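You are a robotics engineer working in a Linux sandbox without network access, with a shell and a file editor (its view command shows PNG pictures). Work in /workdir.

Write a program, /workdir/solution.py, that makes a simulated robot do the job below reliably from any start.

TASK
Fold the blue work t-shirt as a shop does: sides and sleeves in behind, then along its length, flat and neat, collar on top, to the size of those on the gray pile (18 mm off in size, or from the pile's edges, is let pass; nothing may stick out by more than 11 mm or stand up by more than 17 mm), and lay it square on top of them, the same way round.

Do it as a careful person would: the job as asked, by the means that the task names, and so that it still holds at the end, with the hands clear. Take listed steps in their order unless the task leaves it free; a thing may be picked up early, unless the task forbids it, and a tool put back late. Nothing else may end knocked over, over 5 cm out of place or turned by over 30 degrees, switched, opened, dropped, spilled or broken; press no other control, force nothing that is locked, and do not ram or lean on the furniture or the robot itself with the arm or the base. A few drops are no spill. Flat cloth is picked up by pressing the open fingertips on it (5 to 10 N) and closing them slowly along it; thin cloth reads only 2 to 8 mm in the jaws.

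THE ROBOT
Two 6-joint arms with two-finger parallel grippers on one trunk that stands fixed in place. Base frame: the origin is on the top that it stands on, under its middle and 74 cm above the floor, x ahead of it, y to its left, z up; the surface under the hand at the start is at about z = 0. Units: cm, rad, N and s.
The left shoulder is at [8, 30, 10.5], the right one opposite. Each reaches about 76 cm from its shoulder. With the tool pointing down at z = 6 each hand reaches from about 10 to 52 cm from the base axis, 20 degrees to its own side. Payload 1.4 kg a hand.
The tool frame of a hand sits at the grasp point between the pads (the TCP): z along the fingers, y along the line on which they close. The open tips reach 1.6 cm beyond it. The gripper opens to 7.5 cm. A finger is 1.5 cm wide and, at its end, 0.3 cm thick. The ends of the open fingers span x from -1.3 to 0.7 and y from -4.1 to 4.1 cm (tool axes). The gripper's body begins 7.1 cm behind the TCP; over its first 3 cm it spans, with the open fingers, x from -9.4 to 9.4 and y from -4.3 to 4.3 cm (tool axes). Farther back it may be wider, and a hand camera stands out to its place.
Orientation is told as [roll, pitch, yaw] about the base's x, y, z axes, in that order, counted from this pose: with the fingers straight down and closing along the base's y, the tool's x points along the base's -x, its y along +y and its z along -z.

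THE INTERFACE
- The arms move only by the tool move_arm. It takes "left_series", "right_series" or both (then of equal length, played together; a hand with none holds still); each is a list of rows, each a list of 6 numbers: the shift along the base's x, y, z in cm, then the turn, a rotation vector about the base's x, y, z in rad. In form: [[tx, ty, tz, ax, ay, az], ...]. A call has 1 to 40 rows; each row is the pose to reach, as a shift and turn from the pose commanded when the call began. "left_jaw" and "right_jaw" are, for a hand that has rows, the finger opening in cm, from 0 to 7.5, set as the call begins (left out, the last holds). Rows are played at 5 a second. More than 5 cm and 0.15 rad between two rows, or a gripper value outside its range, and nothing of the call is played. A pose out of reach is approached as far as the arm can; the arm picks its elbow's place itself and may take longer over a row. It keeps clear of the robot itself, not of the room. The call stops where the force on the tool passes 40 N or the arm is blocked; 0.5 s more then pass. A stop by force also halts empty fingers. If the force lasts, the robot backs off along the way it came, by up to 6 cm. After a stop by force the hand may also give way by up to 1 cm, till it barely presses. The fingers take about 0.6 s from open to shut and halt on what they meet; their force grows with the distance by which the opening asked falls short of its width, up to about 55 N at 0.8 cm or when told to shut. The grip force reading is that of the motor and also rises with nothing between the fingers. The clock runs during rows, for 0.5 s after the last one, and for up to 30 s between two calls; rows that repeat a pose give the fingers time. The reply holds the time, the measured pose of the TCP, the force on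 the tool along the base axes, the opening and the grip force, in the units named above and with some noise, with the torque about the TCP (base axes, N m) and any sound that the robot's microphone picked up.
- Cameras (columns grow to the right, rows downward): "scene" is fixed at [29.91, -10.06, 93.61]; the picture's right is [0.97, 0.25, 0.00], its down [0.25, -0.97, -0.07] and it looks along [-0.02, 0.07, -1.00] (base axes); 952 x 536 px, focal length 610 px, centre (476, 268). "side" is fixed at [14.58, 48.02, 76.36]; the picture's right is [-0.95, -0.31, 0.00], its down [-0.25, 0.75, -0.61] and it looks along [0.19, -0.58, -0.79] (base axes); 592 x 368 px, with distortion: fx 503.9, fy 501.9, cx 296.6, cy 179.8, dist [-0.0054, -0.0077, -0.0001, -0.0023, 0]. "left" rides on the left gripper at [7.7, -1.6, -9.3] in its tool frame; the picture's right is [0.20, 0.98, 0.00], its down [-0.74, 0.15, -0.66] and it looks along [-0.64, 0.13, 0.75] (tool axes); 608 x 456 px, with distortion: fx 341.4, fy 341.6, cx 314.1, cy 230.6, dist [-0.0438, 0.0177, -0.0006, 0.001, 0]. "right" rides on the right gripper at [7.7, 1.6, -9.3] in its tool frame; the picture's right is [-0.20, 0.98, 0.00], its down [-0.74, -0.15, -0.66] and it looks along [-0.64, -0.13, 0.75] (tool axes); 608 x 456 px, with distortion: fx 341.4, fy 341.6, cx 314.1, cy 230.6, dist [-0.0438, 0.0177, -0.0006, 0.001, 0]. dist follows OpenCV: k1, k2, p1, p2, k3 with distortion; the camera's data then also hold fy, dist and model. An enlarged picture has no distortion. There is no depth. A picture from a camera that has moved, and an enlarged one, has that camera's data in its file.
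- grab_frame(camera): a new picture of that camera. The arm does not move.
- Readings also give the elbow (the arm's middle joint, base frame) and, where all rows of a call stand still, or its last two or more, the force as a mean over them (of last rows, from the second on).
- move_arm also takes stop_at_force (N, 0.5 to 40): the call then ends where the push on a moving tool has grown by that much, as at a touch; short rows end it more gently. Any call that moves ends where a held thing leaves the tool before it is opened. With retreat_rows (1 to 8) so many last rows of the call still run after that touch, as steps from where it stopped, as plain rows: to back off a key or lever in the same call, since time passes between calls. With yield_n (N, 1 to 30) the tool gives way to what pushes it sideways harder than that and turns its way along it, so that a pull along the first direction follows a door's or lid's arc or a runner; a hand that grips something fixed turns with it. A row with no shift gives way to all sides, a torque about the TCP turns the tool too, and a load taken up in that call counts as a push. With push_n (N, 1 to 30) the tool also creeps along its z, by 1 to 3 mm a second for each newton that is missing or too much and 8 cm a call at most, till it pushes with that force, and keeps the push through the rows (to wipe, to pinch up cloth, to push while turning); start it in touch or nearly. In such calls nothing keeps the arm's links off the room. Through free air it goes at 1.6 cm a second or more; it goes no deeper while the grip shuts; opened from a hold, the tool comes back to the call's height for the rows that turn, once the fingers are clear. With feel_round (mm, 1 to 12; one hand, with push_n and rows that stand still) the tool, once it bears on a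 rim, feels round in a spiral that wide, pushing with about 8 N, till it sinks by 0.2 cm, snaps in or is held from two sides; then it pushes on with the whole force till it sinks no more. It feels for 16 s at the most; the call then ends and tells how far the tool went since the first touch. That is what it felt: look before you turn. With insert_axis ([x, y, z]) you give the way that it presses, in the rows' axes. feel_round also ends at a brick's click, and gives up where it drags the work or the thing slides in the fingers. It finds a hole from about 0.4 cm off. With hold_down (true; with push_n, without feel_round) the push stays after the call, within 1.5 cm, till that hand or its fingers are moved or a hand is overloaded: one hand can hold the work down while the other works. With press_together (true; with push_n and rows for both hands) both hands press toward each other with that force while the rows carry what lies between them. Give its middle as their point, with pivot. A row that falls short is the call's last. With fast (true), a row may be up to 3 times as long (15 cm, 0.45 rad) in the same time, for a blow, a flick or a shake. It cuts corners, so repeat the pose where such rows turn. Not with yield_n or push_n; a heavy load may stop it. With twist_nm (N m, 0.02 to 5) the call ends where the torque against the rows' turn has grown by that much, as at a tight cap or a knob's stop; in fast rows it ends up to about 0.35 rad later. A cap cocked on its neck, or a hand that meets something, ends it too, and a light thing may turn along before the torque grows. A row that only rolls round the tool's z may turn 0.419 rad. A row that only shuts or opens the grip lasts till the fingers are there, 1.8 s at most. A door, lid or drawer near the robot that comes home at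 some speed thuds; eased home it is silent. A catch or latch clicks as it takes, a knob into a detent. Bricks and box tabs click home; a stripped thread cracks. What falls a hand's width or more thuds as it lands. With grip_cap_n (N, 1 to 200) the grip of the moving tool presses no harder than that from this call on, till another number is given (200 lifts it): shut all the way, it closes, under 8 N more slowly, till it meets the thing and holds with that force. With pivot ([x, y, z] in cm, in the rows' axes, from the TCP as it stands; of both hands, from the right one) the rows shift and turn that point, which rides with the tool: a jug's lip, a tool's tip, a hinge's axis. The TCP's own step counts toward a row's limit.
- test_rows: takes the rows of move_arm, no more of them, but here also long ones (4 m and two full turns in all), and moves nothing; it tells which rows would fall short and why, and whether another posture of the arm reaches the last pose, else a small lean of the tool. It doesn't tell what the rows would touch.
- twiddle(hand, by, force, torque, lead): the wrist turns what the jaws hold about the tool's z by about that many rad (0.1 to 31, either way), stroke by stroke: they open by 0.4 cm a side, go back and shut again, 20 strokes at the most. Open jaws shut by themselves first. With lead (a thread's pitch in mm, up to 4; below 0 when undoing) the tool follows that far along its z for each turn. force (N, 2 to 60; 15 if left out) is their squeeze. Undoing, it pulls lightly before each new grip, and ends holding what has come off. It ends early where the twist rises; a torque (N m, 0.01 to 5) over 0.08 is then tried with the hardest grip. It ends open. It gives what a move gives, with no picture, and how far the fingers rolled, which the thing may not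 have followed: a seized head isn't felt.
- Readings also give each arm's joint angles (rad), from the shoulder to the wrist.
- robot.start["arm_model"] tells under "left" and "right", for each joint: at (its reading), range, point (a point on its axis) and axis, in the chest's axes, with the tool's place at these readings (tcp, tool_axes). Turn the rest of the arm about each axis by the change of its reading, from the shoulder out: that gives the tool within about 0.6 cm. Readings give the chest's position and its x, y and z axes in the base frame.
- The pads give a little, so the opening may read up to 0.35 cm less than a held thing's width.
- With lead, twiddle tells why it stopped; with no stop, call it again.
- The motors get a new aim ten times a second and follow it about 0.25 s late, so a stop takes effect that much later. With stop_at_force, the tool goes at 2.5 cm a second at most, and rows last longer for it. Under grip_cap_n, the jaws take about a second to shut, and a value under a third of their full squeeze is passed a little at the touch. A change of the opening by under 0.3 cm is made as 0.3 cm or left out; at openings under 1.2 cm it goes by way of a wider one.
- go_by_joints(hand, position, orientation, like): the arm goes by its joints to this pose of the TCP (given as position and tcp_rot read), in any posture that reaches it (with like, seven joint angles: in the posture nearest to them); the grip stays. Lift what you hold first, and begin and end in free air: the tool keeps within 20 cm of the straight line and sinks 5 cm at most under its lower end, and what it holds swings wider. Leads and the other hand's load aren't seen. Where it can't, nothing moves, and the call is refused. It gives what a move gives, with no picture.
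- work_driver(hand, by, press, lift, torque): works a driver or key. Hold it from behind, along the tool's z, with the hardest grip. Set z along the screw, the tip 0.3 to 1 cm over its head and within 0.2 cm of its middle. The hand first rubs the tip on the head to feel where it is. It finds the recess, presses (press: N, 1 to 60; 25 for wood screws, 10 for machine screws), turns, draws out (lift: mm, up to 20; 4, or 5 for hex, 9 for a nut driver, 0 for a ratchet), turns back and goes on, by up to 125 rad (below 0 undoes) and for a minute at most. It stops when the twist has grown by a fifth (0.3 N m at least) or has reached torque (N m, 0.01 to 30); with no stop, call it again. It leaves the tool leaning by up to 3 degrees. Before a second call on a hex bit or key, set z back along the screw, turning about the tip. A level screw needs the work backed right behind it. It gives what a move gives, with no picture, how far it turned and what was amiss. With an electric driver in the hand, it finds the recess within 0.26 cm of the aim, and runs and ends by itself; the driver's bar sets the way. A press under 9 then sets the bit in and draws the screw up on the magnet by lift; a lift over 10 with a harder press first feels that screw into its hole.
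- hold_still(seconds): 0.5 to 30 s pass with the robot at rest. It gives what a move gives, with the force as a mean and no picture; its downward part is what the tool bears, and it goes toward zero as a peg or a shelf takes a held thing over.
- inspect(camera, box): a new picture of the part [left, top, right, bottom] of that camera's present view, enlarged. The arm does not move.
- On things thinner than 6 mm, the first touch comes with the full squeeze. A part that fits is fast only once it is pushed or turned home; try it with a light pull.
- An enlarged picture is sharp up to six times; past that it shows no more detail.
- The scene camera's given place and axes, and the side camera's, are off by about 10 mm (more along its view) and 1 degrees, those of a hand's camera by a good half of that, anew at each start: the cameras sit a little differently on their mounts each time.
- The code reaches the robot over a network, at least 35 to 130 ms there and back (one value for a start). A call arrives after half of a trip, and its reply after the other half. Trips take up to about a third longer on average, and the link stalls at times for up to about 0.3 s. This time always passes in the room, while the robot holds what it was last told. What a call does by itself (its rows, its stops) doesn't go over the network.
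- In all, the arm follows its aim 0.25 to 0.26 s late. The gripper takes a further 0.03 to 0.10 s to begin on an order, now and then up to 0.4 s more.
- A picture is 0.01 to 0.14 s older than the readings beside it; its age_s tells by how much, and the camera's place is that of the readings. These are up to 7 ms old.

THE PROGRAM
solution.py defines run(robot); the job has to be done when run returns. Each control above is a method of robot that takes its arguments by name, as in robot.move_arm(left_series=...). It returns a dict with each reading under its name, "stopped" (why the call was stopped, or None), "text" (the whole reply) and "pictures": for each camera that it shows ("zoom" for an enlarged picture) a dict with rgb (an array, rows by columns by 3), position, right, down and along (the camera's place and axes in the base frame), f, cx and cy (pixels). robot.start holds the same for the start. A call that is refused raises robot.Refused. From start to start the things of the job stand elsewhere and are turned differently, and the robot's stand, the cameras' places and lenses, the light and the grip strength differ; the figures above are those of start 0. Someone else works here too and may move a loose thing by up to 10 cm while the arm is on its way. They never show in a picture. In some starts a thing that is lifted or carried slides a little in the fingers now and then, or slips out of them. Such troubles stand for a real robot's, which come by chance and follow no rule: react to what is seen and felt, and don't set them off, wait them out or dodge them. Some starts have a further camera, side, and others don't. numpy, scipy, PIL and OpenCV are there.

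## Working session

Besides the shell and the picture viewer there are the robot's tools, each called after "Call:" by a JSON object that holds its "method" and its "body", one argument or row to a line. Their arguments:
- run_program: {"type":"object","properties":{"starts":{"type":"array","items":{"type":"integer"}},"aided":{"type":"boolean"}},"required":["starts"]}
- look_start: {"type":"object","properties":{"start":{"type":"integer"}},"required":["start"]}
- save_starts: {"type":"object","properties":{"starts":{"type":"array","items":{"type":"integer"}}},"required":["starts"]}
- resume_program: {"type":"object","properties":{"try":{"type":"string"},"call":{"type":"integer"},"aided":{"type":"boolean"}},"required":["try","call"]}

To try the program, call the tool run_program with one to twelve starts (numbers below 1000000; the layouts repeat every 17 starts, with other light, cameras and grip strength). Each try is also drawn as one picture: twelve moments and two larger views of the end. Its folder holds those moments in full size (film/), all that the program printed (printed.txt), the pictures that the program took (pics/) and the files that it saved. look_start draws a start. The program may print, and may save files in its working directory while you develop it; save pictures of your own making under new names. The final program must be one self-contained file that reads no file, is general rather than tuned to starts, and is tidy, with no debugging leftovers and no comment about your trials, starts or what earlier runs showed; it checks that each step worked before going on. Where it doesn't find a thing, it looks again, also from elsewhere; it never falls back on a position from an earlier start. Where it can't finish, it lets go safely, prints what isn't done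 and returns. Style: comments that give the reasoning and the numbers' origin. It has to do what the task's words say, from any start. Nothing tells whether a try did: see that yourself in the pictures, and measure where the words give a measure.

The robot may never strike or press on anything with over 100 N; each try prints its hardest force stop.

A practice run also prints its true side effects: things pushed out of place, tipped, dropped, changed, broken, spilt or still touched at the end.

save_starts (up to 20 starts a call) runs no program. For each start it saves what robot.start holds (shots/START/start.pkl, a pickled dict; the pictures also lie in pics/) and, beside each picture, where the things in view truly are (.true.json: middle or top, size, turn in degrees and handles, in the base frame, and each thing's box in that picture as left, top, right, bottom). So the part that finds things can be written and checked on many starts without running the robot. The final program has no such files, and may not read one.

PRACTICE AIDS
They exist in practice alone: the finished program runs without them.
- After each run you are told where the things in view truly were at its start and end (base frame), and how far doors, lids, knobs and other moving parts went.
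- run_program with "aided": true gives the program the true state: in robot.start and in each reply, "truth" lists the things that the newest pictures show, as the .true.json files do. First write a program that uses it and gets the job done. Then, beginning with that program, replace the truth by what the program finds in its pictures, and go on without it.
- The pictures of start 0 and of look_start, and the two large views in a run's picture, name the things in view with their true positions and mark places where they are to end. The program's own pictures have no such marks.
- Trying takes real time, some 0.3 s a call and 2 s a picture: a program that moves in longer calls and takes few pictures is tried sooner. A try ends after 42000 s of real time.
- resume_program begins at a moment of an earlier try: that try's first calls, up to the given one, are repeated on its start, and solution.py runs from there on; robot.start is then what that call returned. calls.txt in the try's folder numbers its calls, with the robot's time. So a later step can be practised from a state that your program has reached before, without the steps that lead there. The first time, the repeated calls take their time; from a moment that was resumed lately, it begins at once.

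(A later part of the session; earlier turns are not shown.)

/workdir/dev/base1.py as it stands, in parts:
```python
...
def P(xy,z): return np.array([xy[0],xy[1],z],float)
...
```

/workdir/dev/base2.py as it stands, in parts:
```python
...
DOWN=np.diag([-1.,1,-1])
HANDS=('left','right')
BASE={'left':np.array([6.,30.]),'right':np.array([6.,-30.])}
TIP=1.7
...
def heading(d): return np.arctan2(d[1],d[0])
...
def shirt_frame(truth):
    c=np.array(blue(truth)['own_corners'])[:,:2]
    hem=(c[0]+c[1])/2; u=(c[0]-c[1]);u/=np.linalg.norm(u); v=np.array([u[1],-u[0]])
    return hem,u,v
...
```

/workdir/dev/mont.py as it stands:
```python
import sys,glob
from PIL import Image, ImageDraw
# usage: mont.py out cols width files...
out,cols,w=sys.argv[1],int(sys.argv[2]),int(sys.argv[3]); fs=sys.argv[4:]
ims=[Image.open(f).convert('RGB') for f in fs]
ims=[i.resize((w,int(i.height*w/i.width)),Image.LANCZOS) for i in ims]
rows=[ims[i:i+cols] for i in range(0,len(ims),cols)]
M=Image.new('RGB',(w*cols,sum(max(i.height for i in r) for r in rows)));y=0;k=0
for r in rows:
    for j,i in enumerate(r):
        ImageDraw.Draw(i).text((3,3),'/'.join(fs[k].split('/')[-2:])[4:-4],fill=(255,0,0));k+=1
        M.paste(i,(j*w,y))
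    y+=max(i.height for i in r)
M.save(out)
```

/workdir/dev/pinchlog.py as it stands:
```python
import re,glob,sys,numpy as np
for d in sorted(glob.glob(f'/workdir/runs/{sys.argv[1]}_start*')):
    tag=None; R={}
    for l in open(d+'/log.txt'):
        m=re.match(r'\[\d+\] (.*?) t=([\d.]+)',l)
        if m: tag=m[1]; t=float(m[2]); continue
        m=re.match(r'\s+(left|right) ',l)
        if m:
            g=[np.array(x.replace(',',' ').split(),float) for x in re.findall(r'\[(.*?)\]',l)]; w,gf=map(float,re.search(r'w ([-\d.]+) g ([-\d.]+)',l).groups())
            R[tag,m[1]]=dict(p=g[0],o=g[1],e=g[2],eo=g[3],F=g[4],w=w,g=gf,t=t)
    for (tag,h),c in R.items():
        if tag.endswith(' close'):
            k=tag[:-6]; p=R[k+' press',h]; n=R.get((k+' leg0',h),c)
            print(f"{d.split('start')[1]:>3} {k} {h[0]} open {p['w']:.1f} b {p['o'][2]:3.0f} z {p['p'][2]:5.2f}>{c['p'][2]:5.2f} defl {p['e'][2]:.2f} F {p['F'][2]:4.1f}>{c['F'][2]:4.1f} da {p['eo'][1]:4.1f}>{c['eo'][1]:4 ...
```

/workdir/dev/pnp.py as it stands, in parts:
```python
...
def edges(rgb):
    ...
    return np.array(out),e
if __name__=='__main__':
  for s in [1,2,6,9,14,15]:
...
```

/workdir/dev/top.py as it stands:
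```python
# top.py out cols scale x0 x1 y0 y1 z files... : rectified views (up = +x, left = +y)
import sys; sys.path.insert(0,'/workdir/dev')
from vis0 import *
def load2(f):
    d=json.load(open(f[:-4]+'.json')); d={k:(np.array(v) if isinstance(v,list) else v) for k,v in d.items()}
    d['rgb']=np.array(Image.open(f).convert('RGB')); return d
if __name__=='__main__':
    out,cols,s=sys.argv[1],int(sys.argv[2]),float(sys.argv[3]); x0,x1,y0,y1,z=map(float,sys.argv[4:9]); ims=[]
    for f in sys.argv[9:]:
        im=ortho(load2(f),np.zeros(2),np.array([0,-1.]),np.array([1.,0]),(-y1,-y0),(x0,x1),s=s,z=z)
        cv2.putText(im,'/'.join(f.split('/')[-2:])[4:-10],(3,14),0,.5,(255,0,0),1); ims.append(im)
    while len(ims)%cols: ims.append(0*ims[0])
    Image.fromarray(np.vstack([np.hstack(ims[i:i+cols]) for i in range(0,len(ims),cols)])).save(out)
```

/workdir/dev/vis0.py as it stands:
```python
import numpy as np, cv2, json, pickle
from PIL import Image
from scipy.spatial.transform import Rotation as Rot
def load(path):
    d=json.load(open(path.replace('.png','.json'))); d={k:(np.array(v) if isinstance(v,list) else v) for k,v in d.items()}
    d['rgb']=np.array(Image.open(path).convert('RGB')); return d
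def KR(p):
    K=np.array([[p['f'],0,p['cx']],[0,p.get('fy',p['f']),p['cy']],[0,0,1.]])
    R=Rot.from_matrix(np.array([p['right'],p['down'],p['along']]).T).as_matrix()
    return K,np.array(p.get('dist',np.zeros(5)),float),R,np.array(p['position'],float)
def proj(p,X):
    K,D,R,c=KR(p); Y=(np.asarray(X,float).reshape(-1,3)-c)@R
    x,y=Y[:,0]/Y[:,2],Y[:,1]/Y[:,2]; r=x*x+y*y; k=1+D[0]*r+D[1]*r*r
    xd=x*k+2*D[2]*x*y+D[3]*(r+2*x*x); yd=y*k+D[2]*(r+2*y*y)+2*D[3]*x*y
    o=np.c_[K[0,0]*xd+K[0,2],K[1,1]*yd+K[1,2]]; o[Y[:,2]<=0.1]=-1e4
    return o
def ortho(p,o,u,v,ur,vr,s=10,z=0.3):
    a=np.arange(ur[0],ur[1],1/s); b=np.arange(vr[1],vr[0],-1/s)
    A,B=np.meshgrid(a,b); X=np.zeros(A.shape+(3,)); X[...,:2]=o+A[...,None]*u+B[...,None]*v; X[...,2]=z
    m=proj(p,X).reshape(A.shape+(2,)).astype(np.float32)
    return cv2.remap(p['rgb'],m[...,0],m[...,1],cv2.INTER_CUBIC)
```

```bash
cd /workdir; cat > /tmp/cal.py <<'E'
import pickle,numpy as np,sys
sys.path.insert(0,'/workdir/dev'); from base2 import *
def st(o,h):
    M=Rot.from_euler('xyz',o[h+'_tcp_rot']); return np.r_[np.array(o[h+'_position'])+TIP*M.apply([0,0,-1]),M.as_euler('ZXY')*[1,1,-1]]
for h in HANDS:
  print(h,'(r,roll): (31,-90),(42,-90),(42,0),(31,0),(31,90),(42,90)   theta from open z | theta from sink | z0')
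  for n in (0,1,2,4,5,12,16,19):
    C=pickle.load(open(f'/workdir/runs/006_start{n}/cal.pkl','rb')); t1=[];t2=[];z0=[]
    for m,p in zip(C[::2],C[1::2]):
        s=[[st(o,h) for o in c[3]] for c in (m,p)]
        am,ap=s[0][0][4],s[1][0][4]
        t1.append(np.degrees((s[1][0][2]-s[0][0][2])/7.9-(am+ap)/2))
        t2.append(np.degrees((s[1][0][2]-s[1][1][2]-s[0][0][2]+s[0][1][2])/7.4-(am+ap)/2)); z0.append((s[0][1][2]+s[1][1][2])/2)
    print(f'{n:3d}',np.round(t1,1),np.round(t2,1),np.round(z0,2))
E
python3 /tmp/cal.py; grep -A3 -m3 "stopped=[^N]" runs/006_start0/log.txt | cut -c1-220; sed -n 4,24p runs/006_start5/log.txt | cut -c1-200
```

```text
left (r,roll): (31,-90),(42,-90),(42,0),(31,0),(31,90),(42,90)   theta from open z | theta from sink | z0
  0 [ -1.4  -1.8  -0.2  -0.5   0.5 -14.9] [ -1.8  -0.1  -5.9   3.5  -1.3 -15.3] [0.4  0.41 0.14 0.44 0.04 0.24]
  1 [ 0.1 -0.2 -0.5 -0.8  0.6  0.8] [ 2.9  2.7  0.1 -0.8 -1.5 -1.7] [-0.09  0.08  0.47  0.31  0.07  0.21]
  2 [-0.  -4.3  2.8 -0.2 -1.1  0.8] [ 0.2 -2.1 -3.8  1.1  1.2  1.8] [ 0.06 -0.03 -0.24 -0.09  0.4   0.47]
  4 [ -0.5  -4.3   5.   -1.1   0.6 -12.7] [ -0.1  -2.2  -1.3   3.3  -0.  -13.6] [0.31 0.16 0.03 0.47 0.33 0.4 ]
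  5 [-0.4 -2.4 -5.3 -2.8  2.4  0.7] [ -0.1  -0.1 -14.3  -1.9  -4.1  -0.1] [ 0.23  0.05 -0.17  0.04 -0.41 -0.05]
 12 [ -0.3  -1.9  -2.2  -9.9  -0.3 -16.4] [ -2.   -0.4   0.4  -8.4   0.  -17.4] [0.24 0.19 0.02 0.39 0.22 0.23]
 16 [ 0.3 -0.9 -7.8 -1.9  1.2  1.1] [-1.3  1.  -3.7 -4.9  5.4  0.3] [ 0.34  0.25 -0.36 -0.3   0.23  0.01]
 19 [-0.5 -4.2 -2.  -9.  -0.  -9.8] [-0.6 -2.9 -0.3 -1.4 -0.6 -9.9] [ 0.08 -0.   -0.32 -0.04  0.15  0.15]
right (r,roll): (31,-90),(42,-90),(42,0),(31,0),(31,90),(42,90)   theta from open z | theta from sink | z0
  0 [-0.2 -2.6  1.9  0.1  0.6  0.7] [-2.  -2.  -1.1  1.   0.4  2. ] [ 0.05 -0.04 -0.24 -0.12 -0.06 -0.07]
  1 [ 0.6 -0.2  0.4  0.5 -0.1  0.2] [ 0.7  0.2  0.2  0.5 -0.2 -0.2] [-0.12 -0.13 -0.06 -0.11 -0.15 -0.14]
  2 [ 3.6 -0.1  0.9  0.  -0.3  0.4] [ 5.9  2.   0.4 -0.4 -1.7 -2.1] [-0.13 -0.1   0.1   0.03 -0.35 -0.36]
  4 [ 5.7 -0.7  9.4 -0.4 -1.  -1.2] [ 9.4  2.3 10.7  0.4 -2.9 -4.1] [-0.49 -0.46 -0.07 -0.07 -0.42 -0.48]
  5 [ 0.5 -0.3 -2.4 -0.   0.8  0.3] [ 0.5  0.  -4.3  1.   0.4 -0.1] [-0.11 -0.09 -0.03  0.03 -0.12 -0.12]
 12 [ 5.6 -0.6  0.2 -0.2 -0.9 -6.9] [  5.2   2.7   0.4  -0.2  -2.2 -10.1] [-0.15 -0.39 -0.01  0.01 -0.32 -0.37]
 16 [-0.  -2.7 -0.9 -3.8  0.6 -1.4] [-2.8 -2.6 -0.7 -5.5  2.8  1.2] [ 0.29  0.21 -0.36 -0.16  0.01 -0.21]
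 19 [ 2.9  0.1 -0.1 -0.4 -0.7 -0.4] [ 5.   2.5 -0.9 -1.  -3.5 -3.7] [-0.15 -0.15  0.1   0.04 -0.43 -0.39]
[7] close t=13.6 real=31 stopped=stopped in row 5 (left hand): the force on the tool passed its limit at 41 N (the readings are from after the stop); the commanded pose is now the measured one
     left [13.3  54.59  0.41] [-16.  -1.  -3.] err [-2.28 -4.89  1.81] [ 2.4 -9.6 -2.6] F [-0.9, -2.3, 1.1] w 0.0 g 0.1
     right [ 29.69 -43.28   0.17] [-119.    1.   -1.] err [-3.15  2.22  1.57] [ 0.9 -7.5 -1.1] F [0.4, -0.6, 0.2] w 0.0 g 42.3
     TEXT ['stops so far: 1, the hardest at 41 N', 'stopped in row 5 (left hand): the force on the tool passed its limit at 41 N (the readings are from after the stop); the commanded pose is now the measured one']
--
[18] press t=31.1 real=71 stopped=stopped in row 3 (left hand): the force on the tool passed its limit at 40 N (the readings are from after the stop); the commanded pose is now the measured one
     left [19.31 72.47  0.96] [78.  7.  6.] err [0.33 2.53 2.16] [ 6.4 -2.2  6.3] F [-2.7, -1.9, 4.2] w 7.5 g 0.1
     right [ 43.72 -52.96   0.31] [-25.   4.   6.] err [ 1.35 -1.96  1.51] [ 4.9 -5.   5.7] F [-1.2, 1.3, 2.2] w 7.47 g 0.0
     TEXT ['stops so far: 2, the hardest at 41 N', 'stopped in row 3 (left hand): the force on the tool passed its limit at 40 N (the readings are from after the stop); the commanded pose is now the measured one']
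--
[22] close t=37.3 real=87 stopped=stopped in row 5 (left hand): the force on the tool passed its limit at 44 N (the readings are from after the stop); the commanded pose is now the measured one
     left [13.17 66.99  0.7 ] [73. -2. 15.] err [-2.4   7.51  2.1 ] [ 1.4  6.6 15.3] F [0.5, 0.1, 6.1] w 0.0 g 0.0
     right [ 33.99 -43.18  -0.06] [-30.  -2.   0.] err [1.14 2.32 1.34] [-0.1  6.6  0.1] F [0.2, 0.4, -0.2] w 0.0 g 42.0
     TEXT ['stops so far: 3, the hardest at 44 N', 'stopped in row 5 (left hand): the force on the tool passed its limit at 44 N (the readings are from after the stop); the commanded pose is now the measured one']
[2] above t=6.6 real=14 stopped=None
     left [15.84 59.56  2.53] [-18.  -9.   0.] err [0.26 0.08 0.03] [0.3 0.3 0.3] F [0.1, -0.9, -0.2] w 7.5 g 0.0
     right [ 32.89 -45.6    2.37] [-119.   -9.   -0.] err [ 0.04 -0.1  -0.13] [ 0.6 -0.3  0. ] F [3.6, -2.5, 0.4] w 7.5 g 0.0
[3] press t=7.6 real=17 stopped=None
     left [15.84 59.67  0.85] [-18.  -9.   0.] err [0.26 0.18 1.65] [0.2 0.4 0.2] F [1.9, 0.0, 10.7] w 7.47 g 0.1
     right [ 33.03 -45.58   0.49] [-120.   -9.    0.] err [ 0.18 -0.08  1.29] [0.4 0.4 0.1] F [2.1, -2.7, 8.6] w 7.47 g 0.0
[4] close t=9.2 real=20 stopped=None
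     left [16.64 62.08  0.25] [-19.  -3.   0.] err [1.06 2.59 1.65] [-0.9  6.5  0.2] F [1.8, 3.9, 8.8] w 0.0 g 34.2
     right [ 34.98 -46.8   -0.11] [-120.   -3.   -0.] err [ 2.14 -1.3   1.3 ] [-0.4  5.6 -0.1] F [1.9, -0.8, 6.5] w 0.0 g 36.4
   !! resync left
[5] above t=10.7 real=23 stopped=None
     left [14.55 56.93  0.86] [-17.   2.   0.] err [-1.03 -2.55 -1.64] [ 1.  -7.   0.2] F [0.6, 3.6, 1.1] w 7.5 g 0.1
     right [ 32.91 -45.58   2.56] [-120.    9.   -0.] err [ 0.06 -0.08  0.06] [ 0.  -0.4  0. ] F [3.2, -1.8, 0.7] w 7.5 g 0.0
   !! resync left
[6] press t=11.7 real=26 stopped=None
     left [14.45 57.39  0.54] [-18.   5.  -1.] err [-1.13 -2.09  1.34] [ 0.5 -4.2 -1.4] F [3.3, -1.5, 17.1] w 7.5 g 0.4
     right [ 32.94 -45.61   0.59] [-120.    9.   -0.] err [ 0.1  -0.11  1.39] [0.1 0.1 0. ] F [-2.0, -1.7, 10.4] w 7.5 g 0.1
[7] close t=13.3 real=31 stopped=None
     left [13.72 55.11  0.2 ] [-16.   0.  -1.] err [-1.86 -4.37  1.6 ] [ 1.6 -8.7 -1.2] F [1.8, -8.8, 23.0] w 0.0 g 26.8
     right [ 29.97 -43.9   -0.11] [-119.    3.   -0.] err [-2.88  1.6   1.29] [ 0.7 -6.4 -0.3] F [-6.4, 0.5, 18.1] w 0.0 g 34.8
   !! resync left
```

```bash
cd /workdir; python3 dev/mont.py /tmp/m.png 4 400 runs/006_start{4,1}/v{0,1}_{left,right}.jpg runs/005_start{4,12}/a{0,1}_right.jpg runs/005_start{5,7}/a{0,1}_right.jpg
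```

```text
(no output)
```

View /tmp/m.png

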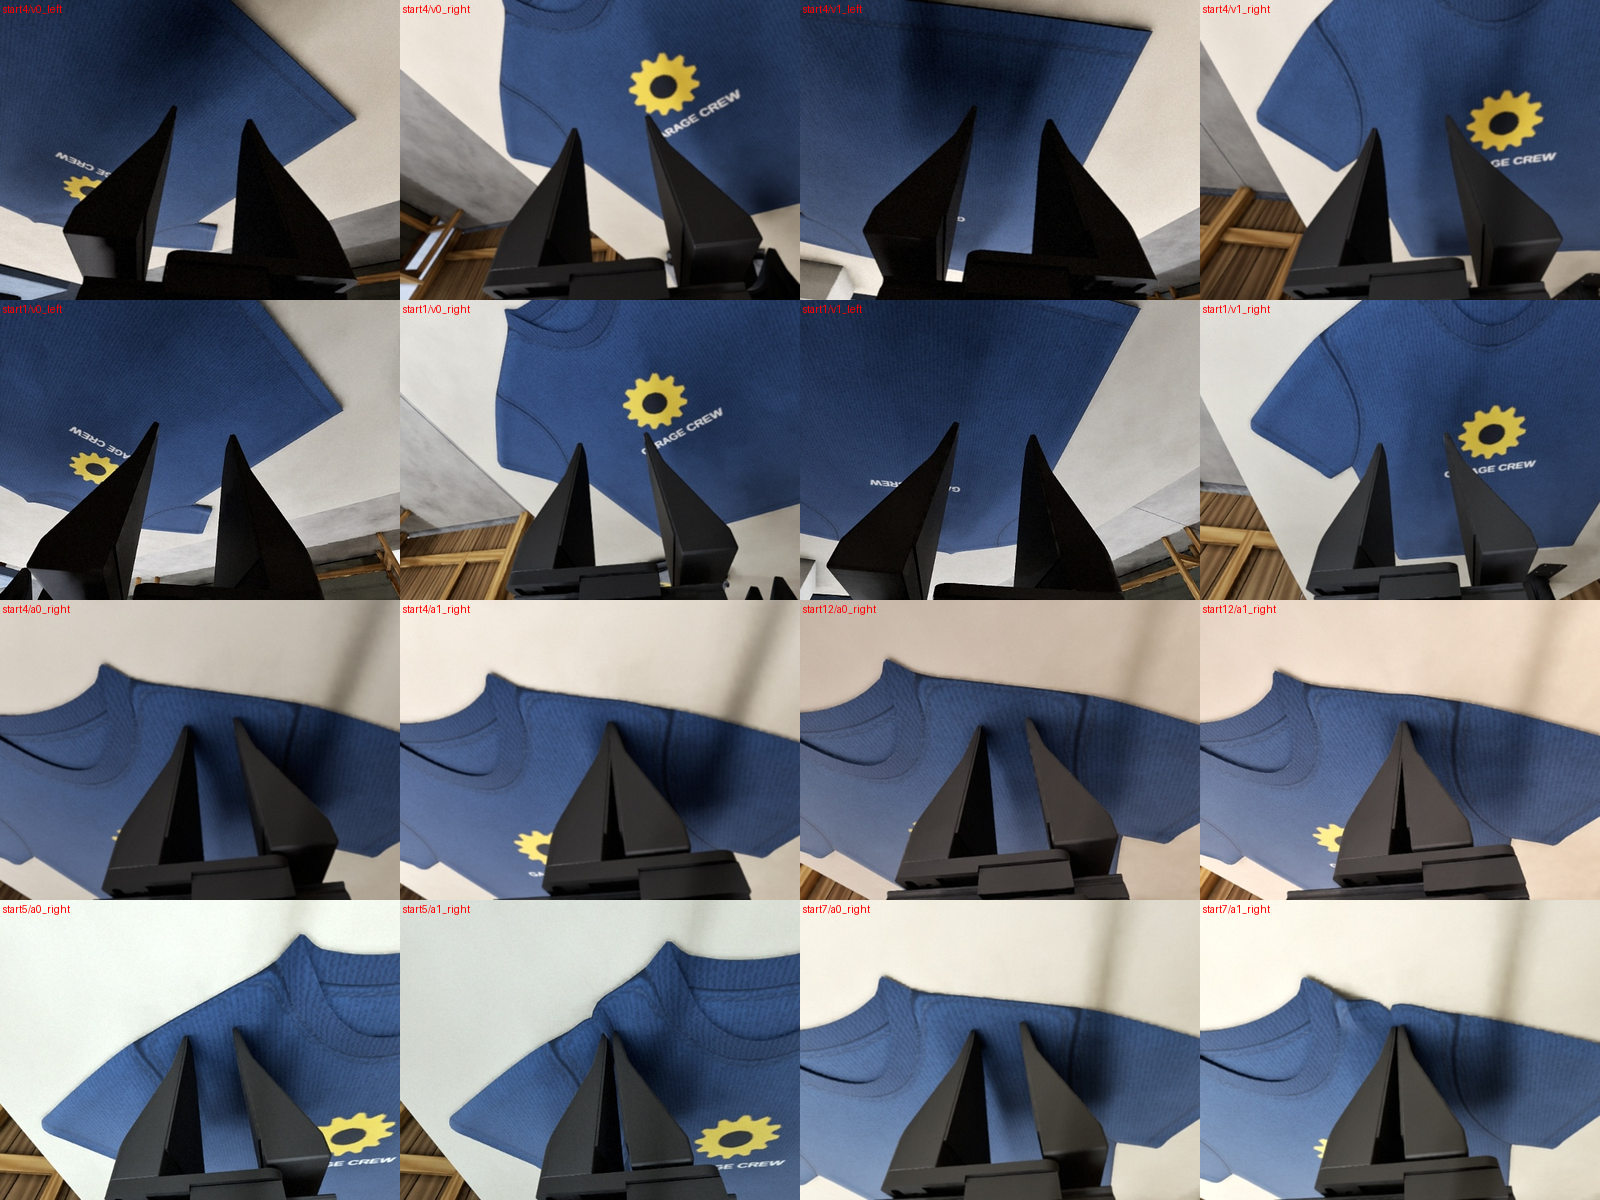

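```bash
cd /workdir; cat > dev/pnp2.py <<'E'
import sys; sys.path.insert(0,'/workdir/dev')
from top import *; from base2 import *
from scipy.optimize import least_squares
from scipy.ndimage import map_coordinates
HALF=np.array([[18.23,0],[18.23,29.5],[22.1,27.9],[28.15,37.6],[27.45,38.6],[17.2,44.7],[12.1,46.7],[6.85,48.65],[5.8,49.8],[4.3,48.75],[2.2,48.3],[0,48.15]])
POLY=np.vstack([HALF,(HALF[:-1]*[-1,1])[::-1]])
from pnp import edges,moved
def sdist(Q):
    a=POLY; d=np.roll(POLY,-1,0)-a; r=Q[:,None]-a; t=np.clip((r*d).sum(-1)/(d*d).sum(-1),0,1); e=r-t[...,None]*d; n=np.linalg.norm(e,axis=-1); i=n.argmin(1); k=np.arange(len(Q))
    return n[k,i]*np.sign(e[k,i,0]*d[i,1]-e[k,i,1]*d[i,0])
def rays(p,E):
    K,D,R,c=KR(p); return np.c_[cv2.undistortPoints(E[:,None].astype(float),K,D)[:,0],np.ones(len(E))]@R.T
def gear(rgb):
    f=cv2.GaussianBlur(rgb.astype(np.float32),(0,0),1); m=((f[...,1]-f[...,2])/(f.sum(2)+30)>.17)&(f[...,1]>.75*f[...,0])
    cs=cv2.findContours(m.astype(np.uint8),cv2.RETR_EXTERNAL,cv2.CHAIN_APPROX_NONE)[0]
    if not cs: return None
    c=max(cs,key=cv2.contourArea); return c[:,0].astype(float)
if __name__=='__main__':
  for h in HANDS:
    for s in (0,1,2,4,5,12,16,19):
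        hem,u,v=shirt_frame(json.load(open(f'/workdir/runs/006_start{s}/park_scene.json'))['truth'])
        for f in [f'006_start{s}/v{k}' for k in range(3)]+[f'005_start{s}/a0']:
            try: p=load2(f'/workdir/runs/{f}_{h}.jpg')
            except: continue
            o=p['read']; E=edges(p['rgb']); R=Rot.from_euler('xyz',o[h+'_tcp_rot']).as_matrix()@DOWN; piv=np.array(o[h+'_position'])+1.6*R[:,2]
            D=rays(p,E); k=D[:,2]/np.linalg.norm(D,axis=1)<-.3; D=D[k]
            def res(x):
                r=Rot.from_rotvec(x[3:]); c=piv+r.apply(p['position']-piv)+x[:3]; d=r.apply(D); t=(.3-c[2])/d[:,2]; P=c[:2]+d[:,:2]*t[:,None]-hem
                return sdist(np.c_[P@u,P@v])*340/t
            x=np.zeros(6); sg=np.array([.7,.7,.7,.06,.06,.06])
            for fs in(30,8,2): r=least_squares(lambda x:np.r_[res(x),x/sg*2],x,loss='soft_l1' if fs>2 else 'cauchy',f_scale=fs,x_scale=sg); x=r.x
            b=heading(piv[:2]-BASE[h]); Q=Rot.from_rotvec([0,0,-b])
            print(h[0],f[9:].ljust(6),len(D),'res',np.median(abs(r.fun)).round(1),'arm',Q.apply(x[:3]).round(1),np.degrees(Q.apply(x[3:])).round(1),'tool',(R.T@x[:3]).round(1),np.degrees(R.T@x[3:]).round(1))
E
timeout 500 python3 dev/pnp2.py
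```

```text
Traceback (most recent call last):
  File "/workdir/dev/pnp2.py", line 25, in <module>
    o=p['read']; E=edges(p['rgb']); R=Rot.from_euler('xyz',o[h+'_tcp_rot']).as_matrix()@DOWN; piv=np.array(o[h+'_position'])+1.6*R[:,2]
                                                           ~^^^^^^^^^^^^^^
KeyError: 'left_tcp_rot'
```

```bash
cd /workdir; python3 - <<'E'
import json
d=json.load(open('/workdir/runs/006_start0/v0_left.json')); print({k:v for k,v in d.items() if k!='truth'})
s=open('/workdir/dev/pnp2.py').read()
s=s.replace("""o=p['read']; E=edges(p['rgb']); R=Rot.from_euler('xyz',o[h+'_tcp_rot']).as_matrix()@DOWN; piv=np.array(o[h+'_position'])+1.6*R[:,2]""","E=edges(p['rgb']); piv,R=tool_of(p,s,h)")
s=s.replace("if __name__","""def tool_of(p,s,h):
    o=pickle.load(open(f'/workdir/shots/{s}/start.pkl','rb')); R0=Rot.from_euler('xyz',o[h+'_tcp_rot']).as_matrix()@DOWN; _,_,C0,c0=KR(o['pictures'][h]); _,_,C,c=KR(p)
    T=C@C0.T; return c+T@(np.array(o[h+'_position'])+1.6*R0[:,2]-c0),T@R0
if __name__""")
open('/workdir/dev/pnp2.py','w').write(s)
E
timeout 550 python3 dev/pnp2.py | grep -v "  *[0-9]\{1,2\} res" | cut -c1-130
```

```text
{'position': [22.38, 15.44, 23.88], 'right': [0.5386, 0.8424, -0.0172], 'down': [0.5729, -0.3512, 0.7406], 'along': [0.6178, -0.4087, -0.6717], 'f': 341.4, 'cx': 314.1, 'cy': 230.6, 'fy': 341.6, 'dist': [-0.0438, 0.0177, -0.0006, 0.001, 0.0], 'model': 'radial', 'age_s': 0.106, 'read': {}}
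l 0/v0   251 res 7.7 arm [-0.  0.  0.] [-0.  0.  0.] tool [ 0.  0. -0.] [ 0.  0. -0.]
l 0/v1   164 res 13.9 arm [ 8.6 -0.3 -0.1] [-0.1 17.7 32.3] tool [-6.3  5.9  0.2] [ 12.2  12.7 -32.3]
l 0/v2   192 res 0.4 arm [0.4 0.2 0.2] [-0.4  1.9 -1.3] tool [-0.5  0.  -0.2] [-0.4  1.9  1.3]
l 0/a0   207 res 0.2 arm [ 0.6  1.1 -0.3] [ 1.4 -0.7 -1.3] tool [-0.2  1.2  0.3] [-1.5 -0.2  1.4]
l 1/v0   263 res 21.5 arm [0. 0. 0.] [-0.  0.  0.] tool [-0.  0. -0.] [ 0.  0. -0.]
l 1/v1   168 res 8.3 arm [ -6.6 -14.3   9.9] [21.2 -2.1  2.7] tool [ -4.4 -15.1 -10. ] [-17.4  12.3  -2.6]
l 1/v2   204 res 0.5 arm [ 0.3 -0.6  0.3] [ 0.9 -1.7  1.3] tool [-0.  -0.7 -0.3] [ 0.  -1.9 -1.3]
l 1/a0   168 res 0.4 arm [ 1.2 -0.4 -0.6] [ 2.1 -3.6  0.2] tool [-1.2 -0.2  0.6] [-2.7 -3.2 -0.2]
l 2/v0   264 res 31.6 arm [ 0. -0.  0.] [0. 0. 0.] tool [-0.  0. -0.] [-0.  0. -0.]
l 2/v1   184 res 10.2 arm [ -8.7 -11.4  11.7] [22.4  2.2  1.6] tool [ -5.4 -13.7 -11.3] [-11.3  19.6  -0.3]
l 2/v2   194 res 0.4 arm [0.6 0.3 0.3] [1.2 4.3 0.7] tool [-0.7  0.1 -0.2] [-2.4  3.9 -0.5]
l 2/a0   145 res 0.3 arm [0.  0.1 0. ] [1.8 1.6 0. ] tool [ 0.1  0.1 -0. ] [0.5 2.3 0. ]
l 4/v0   222 res 0.6 arm [24.5  1.  14.5] [-20.2  63.5   7.1] tool [-25.6   3.7 -12.1] [ 27.7  59.6 -12.9]
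l 4/v1   173 res 0.2 arm [-0.8  1.1  4.9] [-11.    2.8  -8.8] tool [ 0.8 -0.1 -5. ] [10.3 -5.8  8.1]
l 4/v2   186 res 0.6 arm [ 0.2 -0.4  1.1] [ 1.9  2.9 -4.1] tool [-0.1 -0.6 -1. ] [-2.8  2.5  3.8]
l 4/a0   181 res 0.3 arm [ 0.8  0.6 -0. ] [ 2.3  0.8 -5.5] tool [-0.5  0.9  0. ] [-1.8  1.6  5.5]
l 5/v0   229 res 0.6 arm [ 0.1 -1.   0.2] [-1.1 -0.5  2.3] tool [-0.2 -1.  -0.2] [ 0.8 -0.6 -2.4]
l 5/v1   225 res 6.9 arm [ -7.4 -18.6   9.5] [22.7  0.3  6.2] tool [ -7.8 -18.6  -9.2] [-16.2  16.   -6.1]
l 5/v2   244 res 4.2 arm [6.6 9.2 0. ] [-49.9  28.1  -0.8] tool [-9.9  5.5  0.1] [33.3 46.6 -0.1]
l 5/a0   172 res 3.7 arm [-0.2 -0.1  0.1] [-3.2 -0.3 -0. ] tool [ 0.  -0.2 -0.1] [ 1.9 -2.7 -0. ]
l 12/v0  265 res 4.2 arm [21.5 -4.1 16. ] [-6.9 63.9 14.3] tool [-23.3   4.9 -13. ] [ 27.   58.7 -12.7]
l 12/v1  162 res 0.2 arm [-12.6  -4.4  11.9] [ 5.7 -2.8  0.1] tool [  1.7 -11.9 -13.3] [-5.4  3.2  0.8]
l 12/v2  183 res 0.2 arm [-1.2 -0.5  0.5] [ 1.6  0.3 -1.7] tool [ 1.2 -0.1 -0.7] [-1.4 -0.2  1.8]
l 12/a0  252 res 0.2 arm [-0.8  0.3 -0.1] [ 1.8  0.5 -0.5] tool [ 0.7 -0.3  0.1] [-0.9  1.6  0.5]
l 16/v0  270 res 8.9 arm [-13.4 -16.7   6.5] [17.8 -1.5  0.3] tool [  5.5 -20.5  -7.1] [-17.1   5.1   1.7]
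l 16/v1  224 res 6.5 arm [-0.  0.  0.] [-0.6 -0.3 -0.2] tool [-0. -0. -0.] [ 0.1 -0.6  0.1]
l 16/v2  256 res 4.2 arm [9.9 7.5 1.4] [-40.7  43.9  -1.1] tool [-11.2   5.5  -0.2] [31.6 50.8 -2.9]
l 16/a0  220 res 0.3 arm [-1.1  0.1  0.2] [-0.5 -1.3  1.1] tool [ 0.9 -0.6 -0.2] [-0.6 -1.2 -1.1]
l 19/v0  221 res 9.1 arm [35.2 -4.   0. ] [ 3.6 79.9 27.1] tool [-34.7   6.    3.9] [ 15.9  78.  -28.2]
l 19/v1  217 res 1.1 arm [-0.2  0.5  0.1] [ 1.1  1.1 -0.5] tool [ 0.6  0.1 -0.2] [0.3 1.5 0.4]
l 19/v2  213 res 0.4 arm [-0.5 -0.6  1.3] [1.8 3.5 0.8] tool [ 0.5 -0.4 -1.4] [-2.7  2.9 -0.5]
r 0/v0   304 res 8.3 arm [0. 0. 0.] [-0.  0.  0.] tool [-0. -0. -0.] [-0.  0. -0.]
r 0/v1   277 res 18.1 arm [-0.8  0.   1.1] [0.5 0.2 0.8] tool [-0.1  0.8 -1.1] [-0.2 -0.5 -0.8]
r 0/v2   307 res 13.3 arm [11.9  4.4 -7.2] [-44.5  45.  -75.1] tool [-11.8  -0.4   8.5] [32.7 56.6 73.3]
r 0/a0   293 res 0.8 arm [-0.7 -0.3  1.5] [-1.8  0.9 -1.7] tool [ 0.1  0.7 -1.5] [-1.4  1.4  1.7]
r 1/v0   217 res 4.8 arm [ 22.5   3.7 -11.9] [ 4.3 39.6  0.9] tool [-14.2 -16.4  13.8] [-36.6  15.7  -2.1]
r 1/v1   214 res 0.8 arm [-0.1 -1.2  1. ] [-0.9 -0.2  1. ] tool [ 1.2  0.2 -1. ] [ 0.2  0.9 -1. ]
r 1/v2   329 res 12.2 arm [12.3  2.5  5.3] [-24.3  52.6 -79.5] tool [-12.8  -2.6  -3.9] [ 9.9 57.6 79.1]
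r 1/a0   345 res 3.6 arm [-3.8 -2.3  3.4] [  0.4 -17.1 -10.5] tool [ 1.   4.3 -3.4] [16.3  5.1 10.6]
r 2/v0   199 res 5.2 arm [ 22.3   4.2 -16.2] [-41.8  11.8 -15.6] tool [-16.1 -14.2  17.8] [14.  42.5 11.2]
r 2/v1   171 res 2.7 arm [-19.9   9.5  11.9] [-23.9  -9.1  -5.5] tool [ -9.1  18.5 -14.3] [ 9.4 24.3  2.8]
r 2/v2   232 res 6.1 arm [ 16.5   3.5 -10.8] [-38.6  11.7 -15.4] tool [-15.6  -2.2  12.4] [33.7 24.3 11.9]
r 2/a0   309 res 11.4 arm [-0.7  0.7  0.9] [ 0.2  0.2 -0.5] tool [-0.7  0.7 -0.9] [-0.2 -0.3  0.5]
r 4/v0   199 res 4.8 arm [ 21.4   7.2 -15. ] [-40.6   6.2 -18.6] tool [-15.8 -14.2  16.8] [12.5 41.  14.1]
r 4/v1   165 res 0.4 arm [0.  0.5 0. ] [ 0.1 -4.2 -3. ] tool [-0.5 -0.1 -0. ] [4.2 0.4 3. ]
r 4/v2   248 res 6.6 arm [15.5  5.2 -9.7] [-33.5   7.4 -15.7] tool [-15.1  -2.2  11.4] [28.4 21.4 12.7]
r 4/a0   301 res 0.9 arm [-0.3 -0.1  1.1] [-1.8 -6.1 -3.7] tool [-0.   0.3 -1.1] [5.  3.9 3.7]
r 5/v0   323 res 11.6 arm [ 0.3 -0.6  0. ] [-0.  0.  0.] tool [ 0.4 -0.6  0.1] [ 0.  0. -0.]
r 5/v1   319 res 9.2 arm [ 0.4 -0.6 -0. ] [0. 0. 0.] tool [ 0.6 -0.3  0. ] [-0. -0. -0.]
r 5/v2   310 res 11.3 arm [12.3  1.3  3.7] [-23.1  52.6 -78.2] tool [-12.2  -3.7  -2.4] [ 8.7 57.5 77.7]
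r 5/a0   381 res 12.5 arm [ 0.4 -0.5  0. ] [ 0.  0. -0.] tool [ 0.6 -0.3  0. ] [-0. -0.  0.]
r 12/v0  200 res 5.7 arm [ 22.4  -0.3 -11.3] [15.1 22.5 -3. ] tool [-14.1 -16.2  13.1] [-26.9   3.    2.7]
r 12/v1  203 res 8.6 arm [-28.7   8.8   2.1] [ -6.9 -20.2 -34.8] tool [-6.2 28.9 -5.3] [20.6  8.9 34.1]
r 12/v2  207 res 0.5 arm [0.2 1.2 0.8] [-0.3 -3.5 -4.7] tool [-0.6  1.1 -0.6] [ 2.2 -3.3  4.4]
r 12/a0  285 res 0.7 arm [-0.6  0.6  1. ] [-0.7 -5.8 -4.3] tool [-0.6  0.6 -1. ] [5.8 0.9 4.3]
r 16/v0  343 res 83.2 arm [ 0.3 -0.6  1.1] [0.9 2.3 1.2] tool [ 0.3 -0.8 -1. ] [-2.4  0.7 -1.2]
r 16/v1  276 res 141.6 arm [-0.7 -0.7  0.7] [ 2.   2.5 -2.5] tool [ 0.8  0.5 -0.8] [-2.8 -1.4  2.7]
r 16/v2  314 res 12.2 arm [11.   3.  -8.4] [-40.3  50.7 -63.9] tool [-10.4   0.3   9.7] [33.8 59.7 59.8]
r 16/a0  301 res 3.5 arm [-5.3 -0.2  1.6] [ -6.3 -15.4 -12.9] tool [ 0.2  5.3 -1.7] [15.3  6.5 12.8]
r 19/v0  199 res 4.5 arm [ 23.7   2.3 -11.8] [ 9.5 33.3 -1. ] tool [-15.2 -16.9  13.8] [-32.8  11.    0.1]
r 19/v1  172 res 8.9 arm [-28.    6.1   2.6] [ -7.7 -19.3 -29.6] tool [-5.4 27.7 -5.7] [19.3 10.5 28.7]
r 19/v2  277 res 8.2 arm [13.1  0.7  4.4] [-22.1  51.7 -79.7] tool [-13.   -3.7  -3.1] [11.7 56.4 78.7]
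```

```bash
cd /workdir; python3 - <<'E'
s=open('/workdir/dev/pnp2.py').read()
s=s.replace("if __name__","""def solve(res,sg,scales=(30,30,15,15,8,8,4,4,2,2,2,2)):
    x=np.zeros(len(sg)); I=np.eye(len(sg))
    for c in scales:
        r=res(x*sg); J=np.stack([(res((x+.01*e)*sg)-r)*100 for e in I],1); w=1/(1+(r/c)**2)**2/c**2/3; w[np.abs(J).max(1)>500]=0
        x-=np.linalg.solve(J.T@(w[:,None]*J)+I,J.T@(w*r)+x)
    return x*sg,res(x*sg)
if __name__""")
i=s.index("            for fs in"); j=s.index("\n",i)
s=s[:i]+"            x,r=solve(res,sg)"+s[j:]
s=s.replace("np.median(abs(r.fun)).round(1)","(abs(r)<2).mean().round(2)").replace(",'tool',(R.T@x[:3]).round(1),np.degrees(R.T@x[3:]).round(1))",",'tool',np.degrees(R.T@x[3:]).round(1))")
open('/workdir/dev/pnp2.py','w').write(s)
E
timeout 550 python3 dev/pnp2.py | cut -c1-130
```

```text
l 0/v0   251 res 0.71 arm [ 0.6  0.3 -0.4] [ 1.2  0.5 -1.5] tool [-1.   0.5  1.6]
l 0/v1   164 res 0.8 arm [ 0.8 -0.5 -0.2] [ 1.   0.2 -1.5] tool [-0.5  0.8  1.5]
l 0/v2   192 res 0.95 arm [0.4 0.2 0.1] [-0.1  1.6 -1.3] tool [-0.5  1.5  1.4]
l 0/a0   207 res 1.0 arm [ 0.7  0.8 -0.5] [ 1.9 -1.3 -1. ] tool [-2.2 -0.7  1. ]
l 1/v0   263 res 0.68 arm [ 1.  -0.3 -0.7] [ 2.  -3.8  0.8] tool [-2.  -3.8 -0.7]
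l 1/v1   168 res 0.8 arm [ 0.4 -0.4 -0.1] [ 1.6 -4.4  0.7] tool [-4.1 -2.3 -0.7]
l 1/v2   204 res 0.94 arm [ 0.3 -0.2 -0.3] [ 1.4 -2.8  0.7] tool [ 0.1 -3.1 -0.7]
l 1/a0   168 res 0.89 arm [0.9 0.2 0.2] [ 0.9 -2.5 -0.3] tool [-1.3 -2.3  0.3]
l 2/v0   264 res 0.63 arm [ 0.5  0.5 -0.3] [2.4 2.3 0.5] tool [-1.6  2.9 -0.4]
l 2/v1   184 res 0.87 arm [ 0.4 -0.  -0.3] [2.2 2.  0.2] tool [ 0.3  3.  -0.2]
l 2/v2   194 res 0.94 arm [ 0.6  0.5 -0.1] [1.6 3.5 0.4] tool [-2.5  2.9 -0.2]
l 2/a0   145 res 0.99 arm [0.  0.1 0. ] [ 1.4  1.7 -0.1] tool [0.8 2.1 0.2]
l 4/v0   222 res 0.73 arm [ 0.8  0.3 -0. ] [ 2.4  0.9 -5.2] tool [-1.7  1.5  5.4]
l 4/v1   173 res 0.97 arm [ 0.6 -0.4  0.3] [ 1.5  0.1 -5.6] tool [-0.4  1.4  5.6]
l 4/v2   186 res 0.8 arm [ 0.4 -0.   0.5] [ 1.8  2.1 -4.7] tool [-2.5  1.9  4.4]
l 4/a0   181 res 0.94 arm [ 0.7  0.4 -0.1] [ 3.5 -1.  -4.5] tool [-3.6  0.3  4.6]
l 5/v0   229 res 0.76 arm [ 0.2 -0.6 -0.1] [-1.5 -0.7  1.9] tool [ 1.3 -0.9 -2.1]
l 5/v1   225 res 0.75 arm [-0.4 -0.6 -0.2] [-1.6 -1.   1.9] tool [ 0.4 -1.9 -1.9]
l 5/v2   244 res 0.79 arm [ 0.2 -0.7  0.1] [-1.6 -0.9  1.9] tool [ 1.8 -0.1 -1.9]
l 5/a0   172 res 0.83 arm [-0.2 -0.2 -0.2] [-2.1 -0.6  2. ] tool [ 0.9 -2.  -2. ]
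l 12/v0  265 res 0.66 arm [-1.   0.7  0.5] [ 1.5  1.2 -0.9] tool [-0.9  1.6  1.1]
l 12/v1  162 res 0.85 arm [-0.4  1.   0. ] [ 2.5  0.5 -0.7] tool [-0.9  2.3  1.1]
l 12/v2  183 res 0.99 arm [-1.1 -0.3  0.4] [ 1.7 -0.3 -2. ] tool [-1.3 -0.8  2.1]
l 12/a0  252 res 1.0 arm [-0.8  0.2 -0.2] [ 1.8  0.2 -0.4] tool [-1.2  1.4  0.4]
l 16/v0  270 res 0.76 arm [-0.9 -0.4 -0.3] [-0.8 -1.4  1. ] tool [ 0.1 -1.6 -1. ]
l 16/v1  224 res 0.82 arm [-0.9  0.  -0.1] [-0.3 -1.9  0.9] tool [-1.6 -1.3 -0.7]
l 16/v2  256 res 0.81 arm [-0.6 -0.9 -0.1] [-1.8 -0.9  0.6] tool [ 1.8 -0.5 -0.9]
l 16/a0  220 res 0.99 arm [-1.1  0.1  0.1] [-0.5 -1.4  1.2] tool [-0.7 -1.4 -1.2]
l 19/v0  221 res 0.76 arm [-0.7  0.7  0.4] [1.9 1.3 0.2] tool [-1.5  1.8 -0. ]
l 19/v1  217 res 0.88 arm [-0.7  0.8  0.4] [ 1.3  1.1 -0.1] tool [0.1 1.7 0.1]
l 19/v2  213 res 0.91 arm [-0.5 -0.   0.4] [ 1.9  2.  -0. ] tool [-2.3  1.4  0.3]
r 0/v0   304 res 0.59 arm [-0.4 -0.3  0.6] [-0.2  2.3 -1.3] tool [-1.9  1.4  1.2]
r 0/v1   277 res 0.57 arm [-0.6 -0.4  1.1] [-0.7  2.6 -0.6] tool [-2.7  0.6  0.6]
r 0/v2   307 res 0.54 arm [-0.4  0.1  0.6] [-0.2  2.3 -1.1] tool [-0.5  2.2  1.2]
r 0/a0   293 res 0.76 arm [-0.4 -0.2  1.1] [-1.6  2.4 -0.9] tool [-2.7  0.8  0.8]
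r 1/v0   217 res 0.86 arm [-0.3 -1.1  0.4] [-0.3 -0.1  0.4] tool [ 0.2  0.2 -0.5]
r 1/v1   214 res 0.79 arm [ 0.1 -1.2  0.8] [-0.7 -0.1  1.2] tool [ 0.   0.7 -1.3]
r 1/v2   329 res 0.54 arm [-1.1 -0.2  0.6] [-1.1  0.4  0.3] tool [ 0.8  0.8 -0.4]
r 1/a0   345 res 0.62 arm [ 0.9 -1.   0.7] [-1.2 -0.1  1.7] tool [-0.2  1.1 -1.7]
r 2/v0   199 res 0.81 arm [ 1.2  1.1 -0.9] [-1.1 -4.1  0.3] tool [ 4.  -1.5 -0.1]
r 2/v1   171 res 0.85 arm [ 0.4  1.5 -0.7] [-1.2 -4.4  0.6] tool [ 4.5  1.1 -0.7]
r 2/v2   232 res 0.72 arm [ 1.   0.9 -0.5] [-2.1 -2.7 -0. ] tool [ 2.9 -1.8 -0.3]
r 2/a0   309 res 0.62 arm [ 0.3  1.3 -0.1] [-2.2 -1.9  1.3] tool [ 1.7  2.3 -1.3]
r 4/v0   199 res 0.8 arm [0.3 0.4 0. ] [ 0.8 -4.2 -3.4] tool [ 3.5 -2.2  3.6]
r 4/v1   165 res 0.88 arm [ 0.1  0.5 -0. ] [ 0.1 -4.1 -2.9] tool [4.1 0.3 2.9]
r 4/v2   248 res 0.68 arm [0.2 0.3 0.1] [-0.3 -3.5 -3.4] tool [ 2.2 -3.   3.2]
r 4/a0   301 res 0.65 arm [0.1 0.1 0.8] [-1.6 -4.7 -2.7] tool [3.8 3.2 2.7]
r 5/v0   323 res 0.54 arm [ 0.2 -0.3 -0.2] [-0.9  0.2  0.7] tool [ 0.3  0.8 -0.8]
r 5/v1   319 res 0.48 arm [ 0.1 -0.2  0.2] [-1.  -0.   1.6] tool [-0.   1.  -1.6]
r 5/v2   310 res 0.56 arm [-0.2  0.1 -0.1] [-1.6  0.7  0.5] tool [ 1.1  1.3 -0.6]
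r 5/a0   381 res 0.5 arm [ 0.4 -0.3  0.4] [-1.6  1.4  1.5] tool [-1.7  1.3 -1.6]
r 12/v0  200 res 0.81 arm [ 0.2  0.8 -0.1] [ 1.3 -5.  -3.9] tool [ 3.  -3.8  4.3]
r 12/v1  203 res 0.8 arm [0.1 0.7 0.2] [ 1.4 -4.2 -3.3] tool [ 4.1 -1.4  3.5]
r 12/v2  207 res 0.83 arm [0.1 0.8 0.5] [ 0.7 -4.3 -3.9] tool [ 1.2 -4.4  3.7]
r 12/a0  285 res 0.74 arm [-0.3  0.6  0.8] [-0.8 -4.1 -3.4] tool [4.1 1.  3.4]
r 16/v0  343 res 0.51 arm [-0.2 -0.6 -0.7] [-3.4  4.7  0.1] tool [-1.3  5.6 -0.7]
r 16/v1  276 res 0.42 arm [-0.1 -0.3 -0.8] [-4.1  5.7  0.7] tool [-5.2  4.6 -1.3]
r 16/v2  314 res 0.57 arm [-0.5  0.2 -1. ] [-3.1  5.2  0.2] tool [ 1.7  5.8 -0.5]
r 16/a0  301 res 0.73 arm [-0.5 -1.  -0.3] [-4.8  2.6  0.4] tool [-2.6  4.8 -0.5]
r 19/v0  199 res 0.81 arm [0.6 0.5 0.2] [ 0.1 -4.4  0.4] tool [ 3.5 -2.6 -0.1]
r 19/v1  172 res 0.84 arm [0.4 0.8 0.4] [-0.2 -4.   0.7] tool [ 4.   0.  -0.7]
r 19/v2  277 res 0.61 arm [0.5 0.6 0.4] [-1.1 -3.9  0.1] tool [ 2.2 -3.3 -0.3]
```

```bash
cd /workdir; timeout 60 python3 dev/pinchlog.py 005 | grep -E "^ +(0|5|7|8|10) [cd]" | cut -c1-140; python3 dev/mont.py /tmp/m.png 4 480 runs/005_start{5,10}/{c1_left,c1_right,c2_left,c2_right,c2_side,c2_scene,c3_side,e0_left}.jpg
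```

```text
  0 c l open 4.5 b  30 z  1.16> 1.19 defl 1.68 F  7.2> 4.0 da -1.4>-2.5 dt 5.9 w 0.30>0.28 g 54.9 
  0 c r open 4.5 b  25 z  0.86> 0.99 defl 1.61 F  9.1> 6.5 da -0.3>-0.1 dt 5.9 w 0.39>0.39 g 17.4 
 10 c l open 4.5 b  30 z  1.02> 1.11 defl 1.70 F  7.0> 4.0 da -0.8>-2.1 dt 2.3 w 0.28>0.28 g 55.6 
 10 c r open 4.5 b  19 z  0.95> 1.03 defl 1.84 F  9.1> 7.3 da -0.8>-1.4 dt 2.3 w 0.51>0.51 g 55.3 
  5 c l open 6.0 b  24 z  0.84> 0.85 defl 1.59 F  7.3> 3.8 da -0.8>-3.0 dt 2.7 w 0.48>0.45 g 51.0 
  5 c r open 6.0 b  26 z  0.65> 0.60 defl 1.81 F  8.4> 3.4 da -0.4> 0.3 dt 2.7 w 0.48>0.48 g 51.4 
  7 c l open 4.5 b  32 z  1.02> 1.02 defl 2.05 F  5.8> 5.1 da -1.7>-1.9 dt 5.9 w 0.24>0.22 g 57.9 
  7 c r open 4.5 b  38 z  0.63> 0.61 defl 1.08 F  5.3> 4.1 da  0.9> 0.8 dt 5.9 w 0.38>0.36 g  9.0 
  7 d l open 5.5 b  -1 z  0.62> 0.70 defl 1.36 F 11.0> 5.1 da -0.8>-1.8 dt 2.1 w 0.46>0.46 g 57.6 
  8 c l open 4.5 b  18 z  0.87> 0.97 defl 1.61 F  8.4> 5.9 da -0.9>-2.1 dt 6.0 w 0.82>0.73 g 11.2 
  8 c r open 4.5 b  12 z  0.33> 0.41 defl 1.57 F  8.8> 7.5 da -0.2> 0.6 dt 6.0 w 0.23>0.23 g 49.2 
```

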